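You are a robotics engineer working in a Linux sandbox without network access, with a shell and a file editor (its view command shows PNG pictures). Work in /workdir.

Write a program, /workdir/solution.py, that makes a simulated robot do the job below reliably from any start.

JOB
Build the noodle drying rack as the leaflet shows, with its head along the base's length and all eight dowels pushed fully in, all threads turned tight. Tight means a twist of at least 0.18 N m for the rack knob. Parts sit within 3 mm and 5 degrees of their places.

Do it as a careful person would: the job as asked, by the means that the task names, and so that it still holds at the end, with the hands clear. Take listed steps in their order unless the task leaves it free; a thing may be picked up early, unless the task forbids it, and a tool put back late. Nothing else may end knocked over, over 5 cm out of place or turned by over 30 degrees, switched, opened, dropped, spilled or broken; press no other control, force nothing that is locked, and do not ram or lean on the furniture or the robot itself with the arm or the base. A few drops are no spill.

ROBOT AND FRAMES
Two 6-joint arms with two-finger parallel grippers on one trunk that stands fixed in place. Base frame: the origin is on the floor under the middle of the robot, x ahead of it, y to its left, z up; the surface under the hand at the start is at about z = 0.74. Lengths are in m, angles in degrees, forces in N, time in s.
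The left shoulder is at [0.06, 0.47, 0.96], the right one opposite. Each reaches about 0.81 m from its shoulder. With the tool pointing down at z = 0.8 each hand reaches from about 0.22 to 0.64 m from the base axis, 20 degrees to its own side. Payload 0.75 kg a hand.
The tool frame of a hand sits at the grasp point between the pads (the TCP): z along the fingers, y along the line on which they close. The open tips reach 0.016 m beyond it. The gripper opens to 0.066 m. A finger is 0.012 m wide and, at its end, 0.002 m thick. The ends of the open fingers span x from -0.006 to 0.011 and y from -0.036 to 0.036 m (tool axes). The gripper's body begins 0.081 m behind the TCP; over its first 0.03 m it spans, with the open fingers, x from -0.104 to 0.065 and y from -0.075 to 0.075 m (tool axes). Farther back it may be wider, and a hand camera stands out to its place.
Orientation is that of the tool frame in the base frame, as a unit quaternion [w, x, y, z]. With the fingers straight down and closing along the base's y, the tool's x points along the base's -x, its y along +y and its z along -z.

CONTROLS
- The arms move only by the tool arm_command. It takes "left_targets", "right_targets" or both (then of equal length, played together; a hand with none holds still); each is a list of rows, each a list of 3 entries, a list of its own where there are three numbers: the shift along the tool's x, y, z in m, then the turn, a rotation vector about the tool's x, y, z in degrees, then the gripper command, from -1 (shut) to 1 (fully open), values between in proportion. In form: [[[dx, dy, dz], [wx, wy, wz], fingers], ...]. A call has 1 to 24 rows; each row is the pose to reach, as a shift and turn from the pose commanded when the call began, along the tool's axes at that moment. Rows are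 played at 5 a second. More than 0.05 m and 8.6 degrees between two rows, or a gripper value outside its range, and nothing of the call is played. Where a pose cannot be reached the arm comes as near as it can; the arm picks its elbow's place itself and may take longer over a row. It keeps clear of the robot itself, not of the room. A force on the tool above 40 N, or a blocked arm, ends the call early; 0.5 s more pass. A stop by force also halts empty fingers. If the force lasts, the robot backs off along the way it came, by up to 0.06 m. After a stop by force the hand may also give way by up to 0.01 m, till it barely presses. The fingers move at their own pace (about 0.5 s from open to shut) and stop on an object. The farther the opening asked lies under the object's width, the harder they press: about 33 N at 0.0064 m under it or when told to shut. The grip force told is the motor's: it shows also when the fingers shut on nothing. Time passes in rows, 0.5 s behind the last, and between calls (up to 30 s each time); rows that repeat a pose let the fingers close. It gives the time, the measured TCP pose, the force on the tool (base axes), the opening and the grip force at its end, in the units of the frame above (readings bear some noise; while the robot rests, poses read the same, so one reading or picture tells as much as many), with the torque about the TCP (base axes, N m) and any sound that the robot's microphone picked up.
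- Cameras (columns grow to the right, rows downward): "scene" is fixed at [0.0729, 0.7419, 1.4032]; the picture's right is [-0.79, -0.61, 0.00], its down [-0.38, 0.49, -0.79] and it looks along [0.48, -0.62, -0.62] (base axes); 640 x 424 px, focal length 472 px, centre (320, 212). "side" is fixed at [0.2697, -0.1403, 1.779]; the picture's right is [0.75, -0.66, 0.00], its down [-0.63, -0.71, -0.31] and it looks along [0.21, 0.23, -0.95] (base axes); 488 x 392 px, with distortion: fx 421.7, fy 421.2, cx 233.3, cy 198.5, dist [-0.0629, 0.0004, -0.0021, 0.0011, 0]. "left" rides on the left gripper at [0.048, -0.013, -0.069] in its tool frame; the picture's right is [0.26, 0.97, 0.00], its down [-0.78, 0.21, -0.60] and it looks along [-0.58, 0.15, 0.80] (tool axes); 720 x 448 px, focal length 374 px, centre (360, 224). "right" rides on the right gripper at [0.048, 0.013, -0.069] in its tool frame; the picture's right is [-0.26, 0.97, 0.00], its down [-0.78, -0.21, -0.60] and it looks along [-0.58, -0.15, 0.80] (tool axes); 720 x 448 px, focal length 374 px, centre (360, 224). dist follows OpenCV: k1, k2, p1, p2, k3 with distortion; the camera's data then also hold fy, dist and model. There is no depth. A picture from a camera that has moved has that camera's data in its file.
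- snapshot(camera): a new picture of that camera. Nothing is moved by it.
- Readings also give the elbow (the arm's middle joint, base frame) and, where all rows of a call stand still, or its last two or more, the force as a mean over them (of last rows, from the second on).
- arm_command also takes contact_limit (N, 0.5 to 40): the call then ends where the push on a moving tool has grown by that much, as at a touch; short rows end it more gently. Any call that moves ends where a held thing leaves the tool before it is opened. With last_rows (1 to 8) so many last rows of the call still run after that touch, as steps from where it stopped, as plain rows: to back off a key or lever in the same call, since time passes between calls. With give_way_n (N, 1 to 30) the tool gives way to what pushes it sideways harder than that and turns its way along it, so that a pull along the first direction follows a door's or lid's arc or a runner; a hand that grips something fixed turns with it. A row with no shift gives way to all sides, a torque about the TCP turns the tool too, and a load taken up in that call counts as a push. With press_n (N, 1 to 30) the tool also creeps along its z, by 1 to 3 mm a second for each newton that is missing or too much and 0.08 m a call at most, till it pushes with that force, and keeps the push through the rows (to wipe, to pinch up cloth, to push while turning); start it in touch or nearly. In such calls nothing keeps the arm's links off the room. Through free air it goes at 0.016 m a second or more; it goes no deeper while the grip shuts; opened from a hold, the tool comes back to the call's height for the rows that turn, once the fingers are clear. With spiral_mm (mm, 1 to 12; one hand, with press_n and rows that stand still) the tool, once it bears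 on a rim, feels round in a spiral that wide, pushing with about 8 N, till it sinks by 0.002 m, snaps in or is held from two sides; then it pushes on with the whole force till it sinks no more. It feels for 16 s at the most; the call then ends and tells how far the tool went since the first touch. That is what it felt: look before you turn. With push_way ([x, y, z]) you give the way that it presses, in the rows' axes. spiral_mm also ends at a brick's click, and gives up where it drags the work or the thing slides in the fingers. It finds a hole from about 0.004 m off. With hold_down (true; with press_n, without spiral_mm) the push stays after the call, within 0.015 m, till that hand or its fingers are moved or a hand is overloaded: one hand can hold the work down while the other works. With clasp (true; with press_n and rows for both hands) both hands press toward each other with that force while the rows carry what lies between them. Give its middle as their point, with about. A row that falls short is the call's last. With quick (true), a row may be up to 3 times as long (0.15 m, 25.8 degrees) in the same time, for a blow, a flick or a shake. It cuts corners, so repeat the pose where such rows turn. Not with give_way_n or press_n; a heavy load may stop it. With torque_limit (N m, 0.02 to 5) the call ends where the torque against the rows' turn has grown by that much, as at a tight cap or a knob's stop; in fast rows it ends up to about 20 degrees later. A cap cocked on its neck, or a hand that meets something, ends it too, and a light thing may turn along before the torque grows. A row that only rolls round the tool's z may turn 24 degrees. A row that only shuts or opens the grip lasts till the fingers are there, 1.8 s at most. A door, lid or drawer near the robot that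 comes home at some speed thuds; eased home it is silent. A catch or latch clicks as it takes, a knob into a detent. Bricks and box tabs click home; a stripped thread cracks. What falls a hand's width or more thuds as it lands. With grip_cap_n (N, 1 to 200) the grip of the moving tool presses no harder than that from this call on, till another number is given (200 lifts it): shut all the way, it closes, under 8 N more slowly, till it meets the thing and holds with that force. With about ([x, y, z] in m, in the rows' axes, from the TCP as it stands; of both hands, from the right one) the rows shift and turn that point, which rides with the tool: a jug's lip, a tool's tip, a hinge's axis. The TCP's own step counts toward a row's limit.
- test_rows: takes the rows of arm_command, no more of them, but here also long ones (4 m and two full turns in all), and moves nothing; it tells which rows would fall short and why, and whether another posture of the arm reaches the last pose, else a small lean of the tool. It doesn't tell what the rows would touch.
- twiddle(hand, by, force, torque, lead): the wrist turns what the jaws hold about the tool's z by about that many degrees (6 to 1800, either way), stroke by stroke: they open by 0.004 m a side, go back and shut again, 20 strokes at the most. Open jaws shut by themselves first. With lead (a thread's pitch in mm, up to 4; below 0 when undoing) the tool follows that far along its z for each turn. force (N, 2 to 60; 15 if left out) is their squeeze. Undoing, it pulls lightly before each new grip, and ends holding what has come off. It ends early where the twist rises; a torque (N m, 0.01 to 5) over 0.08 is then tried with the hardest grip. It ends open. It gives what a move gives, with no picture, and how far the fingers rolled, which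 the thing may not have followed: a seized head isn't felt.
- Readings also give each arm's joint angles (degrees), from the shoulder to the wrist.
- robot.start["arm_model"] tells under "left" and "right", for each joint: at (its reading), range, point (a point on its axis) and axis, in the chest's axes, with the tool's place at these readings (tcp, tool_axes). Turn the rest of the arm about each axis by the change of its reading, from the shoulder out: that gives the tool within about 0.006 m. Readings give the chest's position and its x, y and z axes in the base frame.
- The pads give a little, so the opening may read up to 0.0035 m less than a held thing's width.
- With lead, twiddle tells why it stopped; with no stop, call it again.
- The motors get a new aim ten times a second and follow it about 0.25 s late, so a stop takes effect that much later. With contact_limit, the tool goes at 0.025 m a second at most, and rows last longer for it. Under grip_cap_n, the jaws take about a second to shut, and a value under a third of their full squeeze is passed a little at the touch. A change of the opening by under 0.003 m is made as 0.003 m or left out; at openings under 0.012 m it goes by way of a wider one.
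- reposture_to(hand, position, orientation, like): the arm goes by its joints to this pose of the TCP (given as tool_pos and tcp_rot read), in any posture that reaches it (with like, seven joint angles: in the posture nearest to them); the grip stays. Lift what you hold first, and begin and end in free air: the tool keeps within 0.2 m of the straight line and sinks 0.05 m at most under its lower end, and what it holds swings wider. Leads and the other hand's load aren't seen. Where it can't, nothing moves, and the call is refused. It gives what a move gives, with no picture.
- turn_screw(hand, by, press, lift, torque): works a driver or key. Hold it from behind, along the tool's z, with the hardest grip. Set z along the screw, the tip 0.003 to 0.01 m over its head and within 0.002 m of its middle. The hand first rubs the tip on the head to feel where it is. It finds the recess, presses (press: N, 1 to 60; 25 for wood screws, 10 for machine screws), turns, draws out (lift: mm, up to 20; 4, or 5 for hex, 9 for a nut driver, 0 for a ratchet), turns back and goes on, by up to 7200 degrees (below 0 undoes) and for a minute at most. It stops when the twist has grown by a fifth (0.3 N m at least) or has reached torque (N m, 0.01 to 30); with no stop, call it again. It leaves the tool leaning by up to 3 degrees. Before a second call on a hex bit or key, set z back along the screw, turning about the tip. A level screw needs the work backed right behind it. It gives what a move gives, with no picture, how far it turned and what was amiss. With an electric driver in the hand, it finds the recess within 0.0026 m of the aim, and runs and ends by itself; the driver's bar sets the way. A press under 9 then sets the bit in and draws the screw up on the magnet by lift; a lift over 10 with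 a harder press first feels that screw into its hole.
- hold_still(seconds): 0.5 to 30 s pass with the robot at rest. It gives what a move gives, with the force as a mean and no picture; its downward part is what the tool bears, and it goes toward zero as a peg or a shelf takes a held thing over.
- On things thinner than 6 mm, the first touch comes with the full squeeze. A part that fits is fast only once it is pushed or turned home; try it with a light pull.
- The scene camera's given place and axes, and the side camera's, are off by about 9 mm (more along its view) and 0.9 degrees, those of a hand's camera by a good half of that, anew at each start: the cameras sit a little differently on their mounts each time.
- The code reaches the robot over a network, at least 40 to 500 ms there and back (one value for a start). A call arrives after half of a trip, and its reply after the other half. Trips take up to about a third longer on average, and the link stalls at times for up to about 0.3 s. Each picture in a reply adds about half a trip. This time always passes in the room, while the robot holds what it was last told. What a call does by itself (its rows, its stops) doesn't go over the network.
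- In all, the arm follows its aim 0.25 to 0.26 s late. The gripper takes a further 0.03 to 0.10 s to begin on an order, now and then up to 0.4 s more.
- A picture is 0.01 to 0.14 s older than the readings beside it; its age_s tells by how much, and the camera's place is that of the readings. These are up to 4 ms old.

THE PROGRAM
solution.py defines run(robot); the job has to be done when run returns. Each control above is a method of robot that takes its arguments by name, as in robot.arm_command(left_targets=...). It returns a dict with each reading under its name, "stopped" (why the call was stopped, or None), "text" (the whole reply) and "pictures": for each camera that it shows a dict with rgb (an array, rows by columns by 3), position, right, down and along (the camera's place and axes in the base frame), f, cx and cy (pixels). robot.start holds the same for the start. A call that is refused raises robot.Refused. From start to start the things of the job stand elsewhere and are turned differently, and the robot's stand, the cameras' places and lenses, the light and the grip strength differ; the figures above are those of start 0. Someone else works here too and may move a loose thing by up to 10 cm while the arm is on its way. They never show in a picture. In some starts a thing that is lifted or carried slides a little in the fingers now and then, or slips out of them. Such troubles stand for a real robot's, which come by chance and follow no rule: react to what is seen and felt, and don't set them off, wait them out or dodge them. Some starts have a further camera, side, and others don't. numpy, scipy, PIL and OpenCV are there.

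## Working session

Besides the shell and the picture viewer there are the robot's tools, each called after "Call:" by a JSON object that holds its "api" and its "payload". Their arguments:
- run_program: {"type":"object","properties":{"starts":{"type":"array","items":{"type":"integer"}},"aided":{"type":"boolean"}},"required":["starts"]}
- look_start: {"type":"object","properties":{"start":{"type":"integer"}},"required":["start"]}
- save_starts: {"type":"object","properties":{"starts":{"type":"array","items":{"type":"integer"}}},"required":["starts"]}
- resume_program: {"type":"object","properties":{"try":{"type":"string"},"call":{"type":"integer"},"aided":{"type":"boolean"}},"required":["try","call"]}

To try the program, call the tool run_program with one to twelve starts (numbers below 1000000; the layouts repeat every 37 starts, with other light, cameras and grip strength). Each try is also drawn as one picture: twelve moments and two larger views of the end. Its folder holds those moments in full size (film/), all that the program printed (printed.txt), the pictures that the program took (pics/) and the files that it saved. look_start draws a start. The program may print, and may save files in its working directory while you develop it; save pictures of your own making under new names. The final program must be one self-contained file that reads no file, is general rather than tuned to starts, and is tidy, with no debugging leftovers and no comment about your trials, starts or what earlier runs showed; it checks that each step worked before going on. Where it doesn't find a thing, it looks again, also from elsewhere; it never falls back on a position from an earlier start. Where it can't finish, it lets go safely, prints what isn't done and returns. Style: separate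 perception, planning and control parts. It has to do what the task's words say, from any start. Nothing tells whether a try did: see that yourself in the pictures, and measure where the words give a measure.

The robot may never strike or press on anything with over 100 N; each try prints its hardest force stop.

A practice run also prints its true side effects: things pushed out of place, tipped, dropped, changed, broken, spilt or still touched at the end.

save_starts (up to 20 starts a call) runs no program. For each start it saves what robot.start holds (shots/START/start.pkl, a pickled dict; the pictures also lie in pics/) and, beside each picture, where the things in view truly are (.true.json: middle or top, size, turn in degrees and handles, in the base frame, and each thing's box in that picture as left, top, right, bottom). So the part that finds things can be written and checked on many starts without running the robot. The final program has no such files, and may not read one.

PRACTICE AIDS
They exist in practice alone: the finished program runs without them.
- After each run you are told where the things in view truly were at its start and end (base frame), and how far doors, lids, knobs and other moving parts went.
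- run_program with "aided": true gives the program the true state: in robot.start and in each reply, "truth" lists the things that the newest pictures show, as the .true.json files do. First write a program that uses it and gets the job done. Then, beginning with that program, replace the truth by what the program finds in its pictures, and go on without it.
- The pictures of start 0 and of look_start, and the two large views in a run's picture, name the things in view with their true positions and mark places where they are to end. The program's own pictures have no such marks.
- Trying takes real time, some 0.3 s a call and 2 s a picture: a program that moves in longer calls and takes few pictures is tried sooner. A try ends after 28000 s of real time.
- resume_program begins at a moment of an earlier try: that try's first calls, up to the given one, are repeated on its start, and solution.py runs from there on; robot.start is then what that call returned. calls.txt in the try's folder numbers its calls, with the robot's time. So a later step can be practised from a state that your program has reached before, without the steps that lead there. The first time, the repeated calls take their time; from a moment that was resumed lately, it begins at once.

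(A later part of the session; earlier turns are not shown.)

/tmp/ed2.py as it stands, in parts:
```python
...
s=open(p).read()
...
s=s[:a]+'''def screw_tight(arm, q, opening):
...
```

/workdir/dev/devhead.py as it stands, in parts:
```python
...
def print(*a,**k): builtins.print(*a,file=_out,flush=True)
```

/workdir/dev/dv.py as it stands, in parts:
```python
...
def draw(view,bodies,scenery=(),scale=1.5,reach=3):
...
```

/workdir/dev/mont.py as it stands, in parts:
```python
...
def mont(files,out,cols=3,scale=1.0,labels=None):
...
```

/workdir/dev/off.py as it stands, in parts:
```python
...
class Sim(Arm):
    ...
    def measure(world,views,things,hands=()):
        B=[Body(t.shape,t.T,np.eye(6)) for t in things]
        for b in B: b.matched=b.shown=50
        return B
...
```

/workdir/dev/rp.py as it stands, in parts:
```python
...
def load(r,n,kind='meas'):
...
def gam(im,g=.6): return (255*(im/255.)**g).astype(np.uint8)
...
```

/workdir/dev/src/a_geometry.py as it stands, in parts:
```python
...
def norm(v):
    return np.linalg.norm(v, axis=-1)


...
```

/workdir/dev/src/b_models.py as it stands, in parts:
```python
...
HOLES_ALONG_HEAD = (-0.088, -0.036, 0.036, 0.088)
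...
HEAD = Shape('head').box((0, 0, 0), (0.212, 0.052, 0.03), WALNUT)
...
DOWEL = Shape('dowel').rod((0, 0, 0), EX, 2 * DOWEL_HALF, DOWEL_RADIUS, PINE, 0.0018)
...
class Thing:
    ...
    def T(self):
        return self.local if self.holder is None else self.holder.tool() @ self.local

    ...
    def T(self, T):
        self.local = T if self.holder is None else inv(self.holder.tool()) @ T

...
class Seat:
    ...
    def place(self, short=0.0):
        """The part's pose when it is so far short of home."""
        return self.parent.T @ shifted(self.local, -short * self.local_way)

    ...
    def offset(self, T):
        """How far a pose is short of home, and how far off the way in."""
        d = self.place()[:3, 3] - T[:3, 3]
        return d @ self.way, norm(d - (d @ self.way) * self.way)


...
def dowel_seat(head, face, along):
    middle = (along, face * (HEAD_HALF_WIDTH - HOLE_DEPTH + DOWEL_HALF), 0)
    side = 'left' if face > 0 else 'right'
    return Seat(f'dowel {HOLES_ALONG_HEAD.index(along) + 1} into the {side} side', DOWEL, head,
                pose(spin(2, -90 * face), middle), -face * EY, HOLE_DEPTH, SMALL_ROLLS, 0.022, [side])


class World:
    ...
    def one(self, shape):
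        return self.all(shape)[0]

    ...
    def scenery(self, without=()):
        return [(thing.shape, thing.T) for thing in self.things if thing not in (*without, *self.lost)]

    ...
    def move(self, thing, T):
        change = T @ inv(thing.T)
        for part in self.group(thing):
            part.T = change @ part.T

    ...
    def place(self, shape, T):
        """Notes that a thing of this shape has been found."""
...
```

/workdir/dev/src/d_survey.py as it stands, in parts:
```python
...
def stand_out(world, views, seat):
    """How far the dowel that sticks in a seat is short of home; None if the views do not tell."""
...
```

Call:
{"api": "run_program", "payload": {"starts": [0,37,45,38,39,40,46,47,48,49,50,51], "aided": true}}

```text
start 0: the program ran to its end; ended at 1757 s after 836 calls; force stops 0; side effects: none; picture: runs/043_start0/film.png
truly, at the start (base frame, m): rack base middle [0.478, 0.086, 0.757], turned -163.0 degrees; rack post middle [0.399, 0.37, 0.755], turned 90.0 degrees; rack head middle [0.366, -0.191, 0.755], turned 4.0 degrees; dowel middle [0.456, 0.342, 0.764], turned -88.0 degrees; dowel middle [0.494, 0.343, 0.764], turned -88.0 degrees; dowel middle [0.532, 0.345, 0.764], turned -88.0 degrees; dowel middle [0.57, 0.346, 0.764], turned -88.0 degrees; dowel middle [0.56, -0.248, 0.764], turned -60.0 degrees; dowel middle [0.594, -0.228, 0.764], turned -60.0 degrees; dowel middle [0.627, -0.209, 0.764], turned -60.0 degrees; dowel middle [0.66, -0.19, 0.764], turned -60.0 degrees; rack knob middle [0.314, 0.091, 0.753], turned 6.0 degrees; dowel rest middle [0.512, 0.344, 0.751], turned -88.0 degrees; dowel rest middle [0.61, -0.219, 0.751], turned -60.0 degrees
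truly, at the end (base frame, m): rack base middle [0.384, -0.087, 0.757], turned -96.0 degrees; rack post middle [0.384, -0.087, 0.865], turned -5.0 degrees; rack head middle [0.384, -0.087, 0.955], turned -95.0 degrees; dowel middle [0.355, -0.009, 0.78], turned -95.0 degrees; dowel middle [0.304, 0.003, 0.953], turned -95.0 degrees; dowel middle [0.48, -0.011, 0.953], turned -95.0 degrees; dowel middle [0.426, -0.007, 0.953], turned -93.0 degrees; dowel middle [0.465, -0.177, 0.953], turned -95.0 degrees; dowel middle [0.288, -0.162, 0.953], turned 84.0 degrees; dowel middle [0.412, -0.173, 0.953], turned 84.0 degrees; dowel middle [0.341, -0.167, 0.953], turned 84.0 degrees; rack knob middle [0.384, -0.087, 0.983], turned -38.0 degrees; dowel rest middle [0.514, 0.344, 0.751], turned -88.0 degrees
calls 836 real 1779 dowel 1 into the left side: dropped on purpose | dowel 2 into the left side: dropped on purpose | dowel 2 into the left side: the dowel seems to have been moved | dowel 2 into the right side: dropped on purpose | dowel 3 into the right side: dropped on purpose | The rack is built. |

start 37: the program ran to its end; ended at 2042 s after 810 calls; force stops 0; side effects: rack dowel is still touched; picture: runs/043_start37/film.png
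truly, at the start (base frame, m): rack base middle [0.478, 0.086, 0.757], turned -163.0 degrees; rack post middle [0.399, 0.37, 0.755], turned 90.0 degrees; rack head middle [0.366, -0.191, 0.755], turned 4.0 degrees; dowel middle [0.456, 0.342, 0.764], turned -88.0 degrees; dowel middle [0.494, 0.343, 0.764], turned -88.0 degrees; dowel middle [0.532, 0.345, 0.764], turned -88.0 degrees; dowel middle [0.57, 0.346, 0.764], turned -88.0 degrees; dowel middle [0.56, -0.248, 0.764], turned -60.0 degrees; dowel middle [0.594, -0.228, 0.764], turned -60.0 degrees; dowel middle [0.627, -0.209, 0.764], turned -60.0 degrees; dowel middle [0.66, -0.19, 0.764], turned -60.0 degrees; rack knob middle [0.314, 0.091, 0.753], turned 6.0 degrees; dowel rest middle [0.512, 0.344, 0.751], turned -88.0 degrees
truly, at the end (base frame, m): rack base middle [0.387, -0.091, 0.757], turned -93.0 degrees; rack post middle [0.387, -0.091, 0.865], turned -3.0 degrees; rack head middle [0.387, -0.091, 0.955], turned -94.0 degrees; dowel middle [0.486, 0.046, 0.955], turned -94.0 degrees; dowel middle [0.427, -0.01, 0.953], turned -93.0 degrees; dowel middle [0.359, -0.005, 0.953], turned -96.0 degrees; dowel middle [0.305, -0.001, 0.953], turned -94.0 degrees; dowel middle [0.56, -0.248, 0.764], turned -60.0 degrees; dowel middle [0.594, -0.228, 0.764], turned -60.0 degrees; dowel middle [0.627, -0.209, 0.764], turned -60.0 degrees; dowel middle [0.66, -0.19, 0.764], turned -60.0 degrees; rack knob middle [0.387, -0.091, 0.983], turned -58.0 degrees; dowel rest middle [0.61, -0.219, 0.751], turned -60.0 degrees; leaflet middle [0.77, 0.232, 0.873], turned -84.0 degrees; dowel rest middle [0.512, 0.344, 0.751], turned -87.0 degrees
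calls 810 real 2033 dowel 4 into the left side: the dowel did not go into its hole | dowel 4 into the left side: the dowel did not go into its hole | dowel 4 into the left side: the left hand does not get to its place | dowel 4 into the left side: the dowel did not go into its hole | dowel 4 into the left side: the dowel did not go into its hole | dowel 4 into the left side: the left arm cannot reach a pose that it needs | dowel 4 into the left side: the left arm cannot reach a pose that it needs | Not done: dowel 4 into the left side and all that follows it. |

start 45: the program ran to its end; ended at 1432 s after 675 calls; force stops 0; side effects: none; picture: runs/043_start45/film.png
truly, at the start (base frame, m): rack base middle [0.504, -0.038, 0.757], turned 50.0 degrees; rack post middle [0.295, 0.274, 0.755], turned 103.0 degrees; rack head middle [0.352, -0.376, 0.755], turned -14.0 degrees; dowel middle [0.579, 0.291, 0.764], turned -106.0 degrees; dowel middle [0.616, 0.281, 0.764], turned -106.0 degrees; dowel middle [0.652, 0.27, 0.764], turned -106.0 degrees; dowel middle [0.689, 0.26, 0.764], turned -106.0 degrees; dowel middle [0.475, -0.31, 0.764], turned -105.0 degrees; dowel middle [0.513, -0.32, 0.764], turned -105.0 degrees; dowel middle [0.549, -0.33, 0.764], turned -105.0 degrees; dowel middle [0.586, -0.34, 0.764], turned -105.0 degrees; rack knob middle [0.326, -0.202, 0.753], turned 63.0 degrees; dowel rest middle [0.633, 0.276, 0.751], turned -106.0 degrees; dowel rest middle [0.53, -0.325, 0.751], turned -105.0 degrees
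truly, at the end (base frame, m): rack base middle [0.351, -0.057, 0.757], turned 79.0 degrees; rack post middle [0.351, -0.057, 0.865], turned -11.0 degrees; rack head middle [0.351, -0.057, 0.955], turned -102.0 degrees; dowel middle [0.281, 0.043, 0.953], turned -101.0 degrees; dowel middle [0.405, 0.017, 0.953], turned -103.0 degrees; dowel middle [0.333, 0.032, 0.953], turned -102.0 degrees; dowel middle [0.452, 0.007, 0.953], turned -100.0 degrees; dowel middle [0.249, -0.121, 0.953], turned -101.0 degrees; dowel middle [0.3, -0.131, 0.953], turned -101.0 degrees; dowel middle [0.37, -0.146, 0.953], turned -101.0 degrees; dowel middle [0.42, -0.156, 0.953], turned -102.0 degrees; rack knob middle [0.351, -0.057, 0.983], turned 7.0 degrees
calls 675 real 1460 dowel 1 into the left side: dropped on purpose | dowel 4 into the right side: dropped on purpose | The rack is built. |

start 38: the program ran to its end; ended at 1614 s after 675 calls; force stops 0; side effects: none; picture: runs/043_start38/film.png
truly, at the start (base frame, m): rack base middle [0.552, 0.032, 0.757], turned 145.0 degrees; rack post middle [0.336, 0.145, 0.755], turned 95.0 degrees; rack head middle [0.381, -0.25, 0.755], turned 15.0 degrees; dowel middle [0.473, 0.305, 0.764], turned -86.0 degrees; dowel middle [0.511, 0.308, 0.764], turned -86.0 degrees; dowel middle [0.549, 0.31, 0.764], turned -86.0 degrees; dowel middle [0.587, 0.313, 0.764], turned -86.0 degrees; dowel middle [0.553, -0.255, 0.764], turned -103.0 degrees; dowel middle [0.592, -0.264, 0.764], turned -103.0 degrees; dowel middle [0.629, -0.272, 0.764], turned -103.0 degrees; dowel middle [0.666, -0.28, 0.764], turned -103.0 degrees; rack knob middle [0.335, -0.098, 0.753], turned 28.0 degrees; dowel rest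 middle [0.529, 0.309, 0.751], turned -86.0 degrees; dowel rest middle [0.61, -0.268, 0.751], turned -103.0 degrees
truly, at the end (base frame, m): rack base middle [0.397, -0.11, 0.757], turned 109.0 degrees; rack post middle [0.397, -0.11, 0.865], turned -70.0 degrees; rack head middle [0.397, -0.11, 0.955], turned -70.0 degrees; dowel middle [0.451, -0.003, 0.953], turned -69.0 degrees; dowel middle [0.334, -0.044, 0.953], turned -69.0 degrees; dowel middle [0.403, -0.02, 0.953], turned -70.0 degrees; dowel middle [0.287, -0.061, 0.953], turned -71.0 degrees; dowel middle [0.342, -0.218, 0.953], turned -70.0 degrees; dowel middle [0.459, -0.177, 0.953], turned -70.0 degrees; dowel middle [0.392, -0.2, 0.953], turned -70.0 degrees; dowel middle [0.507, -0.159, 0.953], turned -71.0 degrees; rack knob middle [0.397, -0.11, 0.983], turned 96.0 degrees
calls 675 real 1593 dowel 3 into the left side: dropped on purpose | dowel 3 into the left side: the dowel did not go into its hole | dowel 2 into the right side: dropped on purpose | The rack is built. |

start 39: the program ran to its end; ended at 1481 s after 642 calls; force stops 0; side effects: none; picture: runs/043_start39/film.png
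truly, at the start (base frame, m): rack base middle [0.461, -0.064, 0.757], turned 95.0 degrees; rack post middle [0.321, 0.312, 0.755], turned 72.0 degrees; rack head middle [0.332, -0.299, 0.755], turned 14.0 degrees; dowel middle [0.522, 0.271, 0.764], turned -97.0 degrees; dowel middle [0.56, 0.266, 0.764], turned -97.0 degrees; dowel middle [0.598, 0.261, 0.764], turned -97.0 degrees; dowel middle [0.636, 0.257, 0.764], turned -97.0 degrees; dowel middle [0.432, -0.281, 0.764], turned -100.0 degrees; dowel middle [0.471, -0.288, 0.764], turned -100.0 degrees; dowel middle [0.508, -0.294, 0.764], turned -100.0 degrees; dowel middle [0.546, -0.3, 0.764], turned -100.0 degrees; rack knob middle [0.356, 0.11, 0.753], turned 171.0 degrees; dowel rest middle [0.489, -0.291, 0.751], turned -100.0 degrees; dowel rest middle [0.578, 0.264, 0.751], turned -97.0 degrees; leaflet middle [0.706, -0.067, 0.873], turned -84.0 degrees
truly, at the end (base frame, m): rack base middle [0.355, -0.068, 0.757], turned 99.0 degrees; rack post middle [0.355, -0.068, 0.865], turned -80.0 degrees; rack head middle [0.355, -0.068, 0.955], turned -80.0 degrees; dowel middle [0.306, 0.008, 0.953], turned -81.0 degrees; dowel middle [0.255, 0.0, 0.953], turned -81.0 degrees; dowel middle [0.425, 0.029, 0.953], turned -79.0 degrees; dowel middle [0.375, 0.02, 0.953], turned -80.0 degrees; dowel middle [0.456, -0.135, 0.953], turned -80.0 degrees; dowel middle [0.406, -0.143, 0.953], turned -79.0 degrees; dowel middle [0.282, -0.164, 0.953], turned -80.0 degrees; dowel middle [0.334, -0.156, 0.953], turned -79.0 degrees; rack knob middle [0.355, -0.068, 0.983], turned 176.0 degrees
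calls 642 real 1522 dowel 4 into the right side: dropped on purpose | The rack is built. |

start 40: the program ran to its end; ended at 1659 s after 721 calls; force stops 0; side effects: none; picture: runs/043_start40/film.png
truly, at the start (base frame, m): rack base middle [0.496, 0.043, 0.757], turned -52.0 degrees; rack post middle [0.438, 0.381, 0.755], turned 97.0 degrees; rack head middle [0.351, -0.231, 0.755], turned -172.0 degrees; dowel middle [0.511, 0.36, 0.764], turned -84.0 degrees; dowel middle [0.549, 0.365, 0.764], turned -84.0 degrees; dowel middle [0.586, 0.369, 0.764], turned -84.0 degrees; dowel middle [0.624, 0.373, 0.764], turned -84.0 degrees; dowel middle [0.497, -0.244, 0.764], turned -118.0 degrees; dowel middle [0.532, -0.262, 0.764], turned -118.0 degrees; dowel middle [0.565, -0.28, 0.764], turned -118.0 degrees; dowel middle [0.599, -0.298, 0.764], turned -118.0 degrees; rack knob middle [0.275, -0.024, 0.753], turned -73.0 degrees; dowel rest middle [0.567, 0.367, 0.751], turned -84.0 degrees; dowel rest middle [0.548, -0.271, 0.751], turned -118.0 degrees
truly, at the end (base frame, m): rack base middle [0.357, -0.088, 0.757], turned -64.0 degrees; rack post middle [0.358, -0.088, 0.865], turned -64.0 degrees; rack head middle [0.358, -0.087, 0.955], turned 115.0 degrees; dowel middle [0.29, -0.028, 0.953], turned -65.0 degrees; dowel middle [0.242, -0.05, 0.953], turned -64.0 degrees; dowel middle [0.353, 0.002, 0.953], turned -63.0 degrees; dowel middle [0.401, 0.025, 0.953], turned -64.0 degrees; dowel middle [0.426, -0.147, 0.953], turned -65.0 degrees; dowel middle [0.473, -0.125, 0.953], turned -65.0 degrees; dowel middle [0.359, -0.179, 0.953], turned -66.0 degrees; dowel middle [0.314, -0.2, 0.953], turned -65.0 degrees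; rack knob middle [0.358, -0.088, 0.983], turned 127.0 degrees
calls 721 real 1631 dowel 2 into the left side: dropped on purpose | dowel 3 into the left side: dropped on purpose | dowel 1 into the right side: the dowel did not go into its hole | The rack is built. |

start 46: the program ran to its end; ended at 1671 s after 684 calls; force stops 0; side effects: none; picture: runs/043_start46/film.png
truly, at the start (base frame, m): rack base middle [0.474, 0.025, 0.757], turned -102.0 degrees; rack post middle [0.369, 0.362, 0.755], turned 86.0 degrees; rack head middle [0.386, -0.288, 0.755], turned 0.0 degrees; dowel middle [0.453, 0.338, 0.764], turned -104.0 degrees; dowel middle [0.49, 0.329, 0.764], turned -104.0 degrees; dowel middle [0.527, 0.32, 0.764], turned -104.0 degrees; dowel middle [0.564, 0.311, 0.764], turned -104.0 degrees; dowel middle [0.484, -0.219, 0.764], turned -100.0 degrees; dowel middle [0.524, -0.226, 0.764], turned -100.0 degrees; dowel middle [0.561, -0.233, 0.764], turned -100.0 degrees; dowel middle [0.598, -0.24, 0.764], turned -100.0 degrees; rack knob middle [0.624, 0.168, 0.753], turned 130.0 degrees; dowel rest middle [0.541, -0.23, 0.751], turned -100.0 degrees; dowel rest middle [0.508, 0.325, 0.751], turned -104.0 degrees
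truly, at the end (base frame, m): rack base middle [0.404, 0.12, 0.757], turned -107.0 degrees; rack post middle [0.404, 0.12, 0.865], turned -17.0 degrees; rack head middle [0.403, 0.12, 0.955], turned 73.0 degrees; dowel middle [0.393, 0.209, 0.953], turned -107.0 degrees; dowel middle [0.514, 0.173, 0.953], turned -108.0 degrees; dowel middle [0.463, 0.189, 0.953], turned -108.0 degrees; dowel middle [0.343, 0.224, 0.953], turned -107.0 degrees; dowel middle [0.413, 0.03, 0.953], turned -107.0 degrees; dowel middle [0.463, 0.015, 0.953], turned -107.0 degrees; dowel middle [0.345, 0.05, 0.953], turned -107.0 degrees; dowel middle [0.296, 0.065, 0.953], turned -107.0 degrees; rack knob middle [0.404, 0.12, 0.983], turned 132.0 degrees; dowel rest middle [0.506, 0.325, 0.751], turned -104.0 degrees
calls 684 real 1663 dowel 2 into the left side: dropped on purpose | dowel 1 into the right side: dropped on purpose | dowel 2 into the right side: the dowel did not go into its hole | The rack is built. |

start 47: the program ran to its end; ended at 1553 s after 722 calls; force stops 0; side effects: none; picture: runs/043_start47/film.png
truly, at the start (base frame, m): rack base middle [0.56, -0.041, 0.757], turned 16.0 degrees; rack post middle [0.424, 0.233, 0.755], turned 91.0 degrees; rack head middle [0.398, -0.329, 0.755], turned 1.0 degrees; dowel middle [0.495, 0.213, 0.764], turned -89.0 degrees; dowel middle [0.533, 0.214, 0.764], turned -89.0 degrees; dowel middle [0.571, 0.215, 0.764], turned -89.0 degrees; dowel middle [0.609, 0.216, 0.764], turned -89.0 degrees; dowel middle [0.486, -0.436, 0.764], turned -76.0 degrees; dowel middle [0.525, -0.426, 0.764], turned -76.0 degrees; dowel middle [0.562, -0.416, 0.764], turned -76.0 degrees; dowel middle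 [0.598, -0.407, 0.764], turned -76.0 degrees; rack knob middle [0.486, -0.263, 0.753], turned -158.0 degrees; dowel rest middle [0.551, 0.215, 0.751], turned -89.0 degrees
truly, at the end (base frame, m): rack base middle [0.383, -0.088, 0.757], turned 84.0 degrees; rack post middle [0.383, -0.088, 0.865], turned -5.0 degrees; rack head middle [0.383, -0.088, 0.955], turned -95.0 degrees; dowel middle [0.476, -0.014, 0.953], turned -94.0 degrees; dowel middle [0.303, 0.003, 0.953], turned -96.0 degrees; dowel middle [0.426, -0.009, 0.953], turned -95.0 degrees; dowel middle [0.353, -0.002, 0.953], turned -94.0 degrees; dowel middle [0.288, -0.163, 0.953], turned 85.0 degrees; dowel middle [0.462, -0.179, 0.953], turned 84.0 degrees; dowel middle [0.339, -0.168, 0.953], turned 85.0 degrees; dowel middle [0.411, -0.174, 0.953], turned 85.0 degrees; rack knob middle [0.383, -0.088, 0.983], turned -16.0 degrees; dowel rest middle [0.54, -0.422, 0.751], turned -76.0 degrees
calls 722 real 1646 dowel 2 into the left side: dropped on purpose | dowel 3 into the right side: dropped on purpose | dowel 3 into the right side: the dowel did not go into its hole | The rack is built. |

start 48: the program ran to its end; ended at 1236 s after 495 calls; force stops 0; side effects: none; picture: runs/043_start48/film.png
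truly, at the start (base frame, m): rack base middle [0.561, 0.003, 0.757], turned -174.0 degrees; rack post middle [0.349, 0.211, 0.755], turned 76.0 degrees; rack head middle [0.386, -0.194, 0.755], turned 156.0 degrees; dowel middle [0.452, 0.252, 0.764], turned -103.0 degrees; dowel middle [0.489, 0.244, 0.764], turned -103.0 degrees; dowel middle [0.526, 0.235, 0.764], turned -103.0 degrees; dowel middle [0.563, 0.227, 0.764], turned -103.0 degrees; dowel middle [0.494, -0.313, 0.764], turned -95.0 degrees; dowel middle [0.534, -0.317, 0.764], turned -95.0 degrees; dowel middle [0.572, -0.32, 0.764], turned -95.0 degrees; dowel middle [0.609, -0.324, 0.764], turned -95.0 degrees; rack knob middle [0.317, -0.044, 0.753], turned -123.0 degrees; dowel rest middle [0.506, 0.24, 0.751], turned -103.0 degrees; dowel rest middle [0.552, -0.318, 0.751], turned -95.0 degrees
truly, at the end (base frame, m): rack base middle [0.377, -0.076, 0.757], turned -99.0 degrees; rack post middle [0.377, -0.076, 0.865], turned -9.0 degrees; rack head middle [0.377, -0.076, 0.955], turned 80.0 degrees; dowel middle [0.355, 0.012, 0.953], turned -100.0 degrees; dowel middle [0.305, 0.021, 0.953], turned -101.0 degrees; dowel middle [0.526, 0.235, 0.764], turned -103.0 degrees; dowel middle [0.539, 0.232, 0.769], turned -103.0 degrees; dowel middle [0.494, -0.313, 0.764], turned -95.0 degrees; dowel middle [0.534, -0.317, 0.764], turned -95.0 degrees; dowel middle [0.572, -0.32, 0.764], turned -95.0 degrees; dowel middle [0.609, -0.324, 0.764], turned -95.0 degrees; rack knob middle [0.377, -0.076, 0.983], turned 6.0 degrees
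calls 495 real 1200 dowel 3 into the left side: the dowel cannot be taken to a free spot | dowel 3 into the left side: the dowel cannot be taken to a free spot | dowel 3 into the left side: the dowel cannot be taken to a free spot | dowel 3 into the left side: the dowel cannot be taken to a free spot | dowel 3 into the left side: the dowel cannot be taken to a free spot | dowel 3 into the left side: the dowel cannot be taken to a free spot | dowel 3 into the left side: the dowel cannot be taken to a free spot | Not done: dowel 3 into the left side and all that follows it. |

start 49: the program ran to its end; ended at 1456 s after 702 calls; force stops 0; side effects: none; picture: runs/043_start49/film.png
truly, at the start (base frame, m): rack base middle [0.591, 0.068, 0.757], turned -1.0 degrees; rack post middle [0.397, 0.237, 0.755], turned 86.0 degrees; rack head middle [0.375, -0.162, 0.755], turned 174.0 degrees; dowel middle [0.486, 0.325, 0.764], turned -89.0 degrees; dowel middle [0.524, 0.325, 0.764], turned -89.0 degrees; dowel middle [0.562, 0.326, 0.764], turned -89.0 degrees; dowel middle [0.6, 0.326, 0.764], turned -89.0 degrees; dowel middle [0.497, -0.173, 0.764], turned -118.0 degrees; dowel middle [0.532, -0.192, 0.764], turned -118.0 degrees; dowel middle [0.566, -0.21, 0.764], turned -118.0 degrees; dowel middle [0.599, -0.228, 0.764], turned -118.0 degrees; rack knob middle [0.361, 0.028, 0.753], turned -67.0 degrees; dowel rest middle [0.542, 0.325, 0.751], turned -89.0 degrees; dowel rest middle [0.548, -0.2, 0.751], turned -118.0 degrees
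truly, at the end (base frame, m): rack base middle [0.396, 0.088, 0.757], turned -89.0 degrees; rack post middle [0.396, 0.088, 0.865], turned -89.0 degrees; rack head middle [0.396, 0.088, 0.955], turned -90.0 degrees; dowel middle [0.36, 0.171, 0.953], turned -90.0 degrees; dowel middle [0.308, 0.171, 0.953], turned -90.0 degrees; dowel middle [0.483, 0.172, 0.953], turned -90.0 degrees; dowel middle [0.432, 0.171, 0.953], turned -90.0 degrees; dowel middle [0.31, 0.004, 0.953], turned -89.0 degrees; dowel middle [0.484, 0.006, 0.953], turned -90.0 degrees; dowel middle [0.359, 0.005, 0.953], turned -91.0 degrees; dowel middle [0.433, 0.005, 0.953], turned -89.0 degrees; rack knob middle [0.396, 0.088, 0.983], turned 106.0 degrees
calls 702 real 1514 the head onto the post: the head is not where it was | dowel 1 into the left side: dropped on purpose | dowel 3 into the left side: dropped on purpose | dowel 2 into the right side: dropped on purpose | The rack is built. |

start 50: the program ran to its end; ended at 1828 s after 696 calls; force stops 0; side effects: none; picture: runs/043_start50/film.png
truly, at the start (base frame, m): rack base middle [0.442, -0.041, 0.757], turned -177.0 degrees; rack post middle [0.298, 0.216, 0.755], turned 96.0 degrees; rack head middle [0.318, -0.368, 0.755], turned 172.0 degrees; dowel middle [0.396, 0.338, 0.764], turned -108.0 degrees; dowel middle [0.432, 0.326, 0.764], turned -108.0 degrees; dowel middle [0.468, 0.314, 0.764], turned -108.0 degrees; dowel middle [0.505, 0.303, 0.764], turned -108.0 degrees; dowel middle [0.449, -0.314, 0.764], turned -85.0 degrees; dowel middle [0.489, -0.31, 0.764], turned -85.0 degrees; dowel middle [0.527, -0.307, 0.764], turned -85.0 degrees; dowel middle [0.565, -0.304, 0.764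], turned -85.0 degrees; rack knob middle [0.587, 0.009, 0.753], turned 81.0 degrees; dowel rest middle [0.45, 0.32, 0.751], turned -108.0 degrees
truly, at the end (base frame, m): rack base middle [0.37, -0.082, 0.757], turned 119.0 degrees; rack post middle [0.37, -0.082, 0.865], turned -151.0 degrees; rack head middle [0.37, -0.082, 0.955], turned 118.0 degrees; dowel middle [0.406, 0.033, 0.953], turned -61.0 degrees; dowel middle [0.362, 0.009, 0.953], turned -62.0 degrees; dowel middle [0.254, -0.05, 0.953], turned -63.0 degrees; dowel middle [0.298, -0.026, 0.953], turned -61.0 degrees; dowel middle [0.716, -0.124, 0.746], turned -34.0 degrees; dowel middle [0.441, -0.138, 0.953], turned -62.0 degrees; dowel middle [0.377, -0.172, 0.953], turned -62.0 degrees; dowel middle [0.333, -0.196, 0.953], turned -61.0 degrees; rack knob middle [0.37, -0.082, 0.983], turned 31.0 degrees; dowel rest middle [0.45, 0.32, 0.751], turned -108.0 degrees
calls 696 real 1732 dowel 4 into the right side: dropped on purpose | dowel 4 into the right side: the dowel is not where it was | dowel 4 into the right side: the dowel seems to have been moved | dowel 4 into the right side: the dowel cannot be taken to a free spot | dowel 4 into the right side: the dowel cannot be taken to a free spot | dowel 4 into the right side: the dowel cannot be taken to a free spot | dowel 4 into the right side: the dowel cannot be taken to a free spot | Not done: dowel 4 into the right side and all that follows it. |

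start 51: the program ran to its end; ended at 1753 s after 746 calls; force stops 0; side effects: none; picture: runs/043_start51/film.png
truly, at the start (base frame, m): rack base middle [0.484, 0.012, 0.757], turned -69.0 degrees; rack post middle [0.351, 0.256, 0.755], turned 86.0 degrees; rack head middle [0.419, -0.287, 0.755], turned -179.0 degrees; dowel middle [0.467, 0.345, 0.764], turned -96.0 degrees; dowel middle [0.505, 0.34, 0.764], turned -96.0 degrees; dowel middle [0.542, 0.336, 0.764], turned -96.0 degrees; dowel middle [0.58, 0.332, 0.764], turned -96.0 degrees; dowel middle [0.549, -0.259, 0.764], turned -95.0 degrees; dowel middle [0.589, -0.262, 0.764], turned -95.0 degrees; dowel middle [0.626, -0.266, 0.764], turned -95.0 degrees; dowel middle [0.664, -0.27, 0.764], turned -95.0 degrees; rack knob middle [0.576, 0.167, 0.753], turned -94.0 degrees; dowel rest middle [0.523, 0.338, 0.751], turned -96.0 degrees; dowel rest middle [0.607, -0.264, 0.751], turned -95.0 degrees
truly, at the end (base frame, m): rack base middle [0.393, -0.069, 0.757], turned -81.0 degrees; rack post middle [0.393, -0.069, 0.865], turned -81.0 degrees; rack head middle [0.393, -0.069, 0.955], turned 99.0 degrees; dowel middle [0.296, 0.001, 0.953], turned -83.0 degrees; dowel middle [0.346, 0.008, 0.953], turned -82.0 degrees; dowel middle [0.417, 0.019, 0.953], turned -82.0 degrees; dowel middle [0.468, 0.026, 0.953], turned -82.0 degrees; dowel middle [0.32, -0.164, 0.953], turned -81.0 degrees; dowel middle [0.447, -0.212, 0.764], turned -89.0 degrees; dowel middle [0.442, -0.146, 0.953], turned -81.0 degrees; dowel middle [0.37, -0.157, 0.953], turned -82.0 degrees; rack knob middle [0.393, -0.069, 0.983], turned -150.0 degrees; dowel rest middle [0.525, 0.338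, 0.751], turned -96.0 degrees
calls 746 real 1695 dowel 4 into the right side: the dowel cannot be taken to a free spot | dowel 4 into the right side: the dowel cannot be taken to a free spot | dowel 4 into the right side: the dowel cannot be taken to a free spot | dowel 4 into the right side: the dowel cannot be taken to a free spot | dowel 4 into the right side: the dowel cannot be taken to a free spot | dowel 4 into the right side: the dowel cannot be taken to a free spot | dowel 4 into the right side: the dowel cannot be taken to a free spot | Not done: dowel 4 into the right side and all that follows it. |
```

```bash
cd /workdir/runs; sed -n '/^== 8/,/^== 11/p' 043_start0/out.txt | grep -v jump | cut -c1-330; grep -h DROP 043*/out.txt | wc -l
```

```text
== 8 dowel 2 into the left side call 397 t=878.3 real 926
   [400] measure dowel 61/61x11/11 d=[-0.2  0.7  0.3] 0.2deg dowel rest 54/57x17/20 d=[-0.   0.2  0. ] 0.2deg
   [402] measure dowel 64/65x10/10 d=[-0.3 -0.  -0.3] 0.0deg
   [404] measure dowel 62/62x8/8 d=[-0.5  1.3 -0. ] 0.1deg
   [397-406] take dowel left cost 0.1 gap 0.0108
   [410] DROP at [0.46 0.22 0.87] [([0.459, 0.291, 0.764], -87.0, 81), ([0.533, 0.345, 0.764], -88.0, 9), ([0.55, 0.28, 0.768], -89.0, 19), ([0.56, -0.248, 0.764], -60.0, 9), ([0.594, -0.228, 0.764], -60.0, 9), ([0.627, -0.209, 0.764], -60.0, 9), ([0.66, -0.19, 0.764], -60.0, 9)]
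dowel 2 into the left side: dropped on purpose
   [416] find_missing: still {} [('dowel', 0.461, 0.342, 0.764, 93)]
   [419] measure dowel 56/63x4/11 d=[-0.4 -0.5  1.5] 0.0deg dowel rest 51/54x17/20 d=[0.  0.3 0.2] 0.1deg
   [423] measure dowel 61/67x4/10 d=[-0.2 -1.5 -0.5] 0.1deg
   [426] measure dowel 54/62x1/8 d=[-0.3 -0.7 -0.4] 0.1deg
dowel 2 into the left side: the dowel seems to have been moved
   [449] find_missing: still {} [('dowel', 0.46, 0.35, 0.764, 93), ('dowel', 0.517, 0.348, 0.751, 93), ('dowel', 0.553, 0.286, 0.767, 91), ('dowel', 0.536, 0.349, 0.764, 93)]
   [452] measure dowel 56/65x3/11 d=[ 0.1 -2.   1.8] 0.1deg dowel rest 56/59x17/20 d=[0.1 0.6 0.4] 0.3deg
   [449-461] take dowel left cost 0.1 gap 0.0108
   [465] measure head 134/135x38/38 d=[-0.7 -4.5  0.7] 1.3deg dowel 49/68x2/14 d=[-0.5 -0.1  1.1] 6.8deg
   [461-465] present [51.99  5.28]
   [467] measure head 120/142x54/57 d=[ 0.1  0.7 -0.3] 0.3deg
   [475-476] advance want 18 got [17.51  0.63]
   [484] press 16.8 | 3:3.6 3:6.9 3:10.3 3:14.6 3:18.5 3:22.2 3:25.4 3:26.5 | drift [2.4 1.4 1. ]
   TEXT 485 ['heard: thud']
   [490] measure head 150/172x82/100 d=[ 0.4  4.3 -0.5] 0.3deg
   [492] measure head 155/164x88/96 d=[-0.2  0.2 -0.1] 0.1deg
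   [487-492] check_dowel True 0.0
== 9 dowel 3 into the left side call 492 t=1072.3 real 1124
   [494] measure dowel 82/82x11/11 d=[-0.6  1.   1.1] 0.1deg
   [496] measure dowel 85/85x11/11 d=[-0.2  0.4  0.3] 0.1deg
   [501] measure dowel 86/86x10/10 d=[-0.3  0.5  0. ] 0.1deg
   [492-503] take dowel left cost 1.3 gap 0.0108
   [492-509] set_aside dowel [0.53 0.18 0.75]
   [511] measure dowel 59/59x11/11 d=[-0.5 -1.   1.6] 0.4deg
   [514] measure dowel 63/63x11/11 d=[-0.8  0.1 -0. ] 0.1deg
   [518] measure dowel 61/64x9/9 d=[ 0.  -0.2 -0.3] 0.0deg
   [509-520] take dowel left cost 3.3 gap 0.0108
   [524] measure head 114/115x21/22 d=[ 0.7 -0.6  0.4] 0.4deg dowel 78/82x17/17 d=[ 0.1 -0.2 -2.6] 0.4deg relerr [-1.5  1.9  0.6]
   [520-524] present [44.15  0.2 ]
   [526] measure head 147/156x79/80 d=[0.3 0.3 0.1] 0.3deg
   [533-534] advance want 18 got [16.67  0.48]
   [541] press 16.8 | 3:6.4 3:14.1 3:14.3 6:14.2 9:14.2 12:14.0 12:14.3 | drift [3.6 2.  2.6]
   [547] measure head 92/92x62/62 d=[-0.2 -0.2 -0.4] 0.5deg
   [544-547] check_dowel True 0.0
== 10 dowel 4 into the left side call 547 t=1174.9 real 1224
   [549] measure dowel 62/63x10/10 d=[-0.4  2.3  0.5] 0.3deg dowel rest 57/63x26/32 d=[-0.  -0.4 -0.6] 0.2deg relerr [-0.1 -2.1 -1.5]
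   [551] measure dowel 66/66x10/10 d=[-0.3 -0.1 -0.1] 0.1deg
   [555] measure dowel 64/64x9/9 d=[-0.4  0.5 -0.1] 0.1deg
   [547-557] take dowel left cost 0.0 gap 0.0108
   [561] measure head 76/77x33/34 d=[-0.  -0.1  0.5] 0.1deg dowel 80/85x14/15 d=[-0.3 -0.8 -0.8] 0.1deg relerr [-1.1  3.3 -0.1]
   [557-561] present [42.54  0.99]
   [563] measure head 103/115x58/58 d=[0.6 0.8 0.5] 0.2deg
   [570-571] advance want 18 got [18.67  0.3 ]
   [579] press 18.9 | 3:5.4 3:11.4 3:16.1 3:16.4 6:16.3 9:16.4 12:16.2 12:16.1 | drift [3.  2.2 2.5]
   [585] measure head 59/60x42/43 d=[ 0.3  0.3 -0.2] 0.5deg
   [587] measure head 57/58x41/42 d=[0.  0.  0.1] 0.1deg
   [582-587] check_dowel False 4.2
   [591] measure head 94/101x44/44 d=[0.4 0.7 0.1] 0.2deg
   [609] press 4.2 | 3:0.5 6:0.7 9:0.6 12:0.6 15:2.7 15:3.1 15:3.2 | drift [3.4 1.1 0.8]
   [616] measure head 75/88x47/59 d=[-0.4  0.5 -0.6] 0.3deg
   [612-616] check_dowel True 0.1
== 11 dowel 1 into the right side call 616 t=1307.6 real 1361
23
```

```bash
cd /workdir/runs; sed -n '/^== 10/,$p' 043_start37/out.txt | grep -v jump | cut -c1-250
```

```text
== 10 dowel 4 into the left side call 479 t=1262.2 real 1225
   [481] measure dowel 67/67x11/11 d=[-0.6  0.9  0.7] 0.3deg dowel rest 65/71x20/25 d=[-0.2 -0.   0.3] 0.1deg relerr [ 0.3 -2.5 -1.6]
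   [485] measure dowel 69/69x10/10 d=[-0.3  0.5 -0.3] 0.0deg
   [489] measure dowel 66/66x8/8 d=[-0.5  0.9 -0.5] 0.0deg
   [479-491] take dowel left cost 0.3 gap 0.0108
   [495] measure head 84/85x41/42 d=[-0.6 -0.2  0.2] 0.2deg dowel 85/89x18/18 d=[-0.4 -1.  -1.4] 0.3deg relerr [-1.   2.3  0.8]
   [491-495] present [43.15  1.56]
   [497] measure head 117/129x69/69 d=[0.9 0.4 0.8] 0.2deg
   [509-510] advance want 18 got [23.74  4.54]
   [514] press 24.7 | 3:0.0 6:0.0 9:-0.1 9:-0.1 | drift [1.6 1.  0.5]
dowel 4 into the left side: the dowel did not go into its hole
   [520] measure head 79/81x37/38 d=[-0.2  0.2  0.1] 0.3deg dowel 91/105x19/19 d=[-0.  -1.5 -1.5] 1.9deg relerr [-1.8  1.3  0.5]
   [516-520] present [43.63  3.79]
   [522] measure head 95/112x55/55 d=[1.2 0.4 0.3] 0.3deg
   [530-531] advance want 18 got [18.21  0.29]
   [539] press 18.0 | 3:6.1 3:14.7 3:16.5 3:16.6 6:16.6 9:16.3 12:16.2 12:16.0 | drift [4.2 2.6 3.3]
   [545] measure head 54/60x35/41 d=[0.1 0.3 0.1] 0.5deg
   [547] measure head 55/59x36/40 d=[0.2 0.1 0.1] 0.0deg
   [542-547] check_dowel False 9.7
   [551] measure head 117/122x64/64 d=[ 1.3 -0.1  0.2] 0.2deg
   [578] press 9.7 | 3:0.9 6:0.7 9:0.8 12:0.8 15:0.9 18:1.0 18:1.2 | drift [1.5 1.2 0.6]
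dowel 4 into the left side: the dowel did not go into its hole
   [584] measure head 84/84x40/40 d=[-0.1 -0.  -0.4] 0.7deg dowel 99/106x18/18 d=[-1.1 -8.8 -1.6] 1.1deg relerr [-1.4  1.2  0.4]
   [580-584] present [34.53  3.79]
   [586] measure head 95/113x55/55 d=[ 1.  -0.   0.4] 0.4deg
   [595-596] advance want 18 got [17.83  0.65]
   [604] press 17.3 | 3:5.6 3:14.4 3:17.3 3:17.1 6:16.8 9:16.7 12:17.0 12:15.7 | drift [3.9 2.5 2.6]
   [610] measure head 54/60x34/40 d=[ 0.4 -0.1  0.4] 0.3deg
   [612] measure head 52/60x33/39 d=[-0.5  0.3 -0.5] 0.0deg
   [607-612] check_dowel False 9.1
   [616] measure head 105/119x61/61 d=[ 1.  -0.3  0.7] 0.3deg
dowel 4 into the left side: the left hand does not get to its place
   [642] measure head 59/61x39/41 d=[ 0.1 -0.3  0.4] 0.3deg
   [644] measure head 54/59x35/39 d=[-0.3  0.1 -0.4] 0.1deg
   [638-644] check_dowel False 8.6
   [648] measure head 112/125x67/67 d=[ 1.5 -0.2  0.5] 0.3deg
   [671] press 8.6 | 3:-0.0 6:0.2 9:0.2 12:0.0 15:-0.1 18:0.1 18:0.2 | drift [1.7 1.2 0.5]
dowel 4 into the left side: the dowel did not go into its hole
   [677] measure head 68/72x27/27 d=[0.3 0.8 0.2] 0.1deg dowel 97/104x16/18 d=[-0.9 -4.8 -1.2] 1.4deg relerr [-1.7  3.2 -0. ]
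   [673-677] present [38.03  2.27]
   [679] measure head 106/120x62/62 d=[ 0.8 -0.6  0. ] 0.2deg
   [689-690] advance want 18 got [22.48  5.45]
   [694] press 24.8 | 3:0.0 6:0.2 9:0.5 9:0.5 | drift [0.6 0.9 0.5]
dowel 4 into the left side: the dowel did not go into its hole
   [700] measure head 75/78x34/36 d=[-0.4 -0.4 -0. ] 0.8deg dowel 101/105x18/18 d=[-0.2 -2.5 -0.1] 0.6deg relerr [-0.8  1.5 -0. ]
   [696-700] present [44.7   1.27]
   [702] measure head 94/112x54/54 d=[ 1.3 -0.4  0.5] 0.3deg
   [714-715] advance want 18 got [17.29  0.88]
   [722] press 17.1 | 3:5.9 3:15.1 3:16.4 6:16.3 9:16.1 12:15.7 12:15.2 | drift [3.9 2.8 2.9]
   [728] measure head 54/60x35/41 d=[ 0.3 -0.6 -0. ] 0.2deg
   [730] measure head 51/60x31/39 d=[-0.4  0.3 -0.7] 0.1deg
   [725-730] check_dowel False 9.0
   [734] measure head 115/128x68/68 d=[ 1.4 -0.1  0.8] 0.3deg
dowel 4 into the left side: the left arm cannot reach a pose that it needs
   [752] measure head 69/74x35/36 d=[1.9 1.1 0.8] 0.9deg dowel 87/94x19/19 d=[ 1.9 15.2 -0.6] 2.2deg relerr [-0.8  0.9 -0.2]
   [748-752] present [58.32  1.13]
   [754] measure head 102/117x58/58 d=[0.6 0.2 0.3] 0.3deg
   [770-771] advance want 18 got [18.42  1.29]
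   [779] press 18.5 | 3:5.0 3:6.7 3:6.8 6:7.2 9:17.9 9:18.4 12:18.6 12:18.3 | drift [5.9 2.9 3.4]
   [785] measure head 54/60x36/40 d=[-0.9 -1.1 -0.1] 0.3deg
   [787] measure head 56/62x35/41 d=[ 0.6  1.3 -0.1] 0.1deg
   [782-787] check_dowel False 7.5
   [791] measure head 115/124x65/65 d=[ 1.2 -0.1  0.4] 0.1deg
dowel 4 into the left side: the left arm cannot reach a pose that it needs
Not done: dowel 4 into the left side and all that follows it.
```

```bash
cd /workdir/dev; cat t29.py | head -30; cat > t49.py <<'E'
from rp import *
ims=[];L=[]
G=stand_out.__globals__; f0=G['fit']
for a in sys.argv[1:]:
    r,n=a.rsplit(':',1)
    W,V,th,H=load(r,n); head=W.one(HEAD); B=measure(W,V,th,H); W.move(head,B[0].T)
    D=[t for t in W.fitted if t.shape is DOWEL]
    side=V[0].arm.side; face=1 if side=='left' else -1
    seats=[dowel_seat(head,face,al) for al in HOLES_ALONG_HEAD]
    seat=[s for s in seats if any(norm(d.T[:3,3]-s.place()[:3,3])<.015 for d in D)][-1]; seat.part=min(D,key=lambda d:norm(d.T[:3,3]-seat.place()[:3,3]))
    got=[]
    def spy(*a,**k): r=f0(*a,**k); got.append(r); return r
    G['fit']=spy; s=stand_out(W,V,seat); G['fit']=f0
    print(a,s,[(b.matched,b.shown,sum(b.crosswise),len(b.crosswise),round(seat.offset(b.T)[0]*1000,1)) for b, in got])
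    b=max(got,key=agreement)
    ims.append(gam(draw(V[0],b,W.scenery([seat.part]),scale=1),.8)); L.append(a)
mont(ims,'/workdir/v/m.jpg',2,1,L)
E
OMP_NUM_THREADS=1 python t49.py 43:0:490 43:0:492 43:37:545 43:37:547
```

```text
from rp import *
for d in sorted(sum((glob.glob(f'/workdir/runs/{int(r):03d}_start*') for r in sys.argv[1:]),[])):
    st0,LOG=pickle.load(open(d+'/log.pkl','rb')); last={}; worst=[]
    for i,(name,a,rep) in enumerate(LOG):
        if name!='snapshot' or 'truth' not in rep: continue
        T=rep['truth']; h=[x for x in T if x['name']=='rack head' and x['centre'][2]>.9]
        if not h: continue
        R=spin(2,h[0]['yaw'])
        for x in T:
            if x['name']=='dowel' and abs(x['centre'][2]-.953)<.005:
                p=1000*(np.array(x['centre'])-h[0]['centre'])@R
                if abs(p[0])<100: last.setdefault((int(np.sign(p[0])),int(round(p[1]/45))),[]).append(round(abs(p[0]),1))
    print(d[-11:],[(np.round(np.median(v[:2]),1).item(),np.round(np.median(v[-3:]),1).item()) for k,v in last.items()])
43:0:490 None [(np.int64(16), np.int64(54), np.int64(0), 11, np.float64(-0.9)), (np.int64(16), np.int64(54), np.int64(0), 11, np.float64(-0.9))]
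43:0:492 None [(np.int64(2), np.int64(37), np.int64(0), 11, np.float64(0.0)), (np.int64(13), np.int64(52), np.int64(0), 11, np.float64(-1.7))]
43:37:545 0.009525980044167524 [(np.int64(63), np.int64(79), np.int64(0), 11, np.float64(1.2)), (np.int64(76), np.int64(86), np.int64(11), 13, np.float64(9.5))]
43:37:547 0.009729989724781191 [(np.int64(72), np.int64(86), np.int64(10), 13, np.float64(9.7)), (np.int64(72), np.int64(86), np.int64(10), 13, np.float64(9.7))]
```

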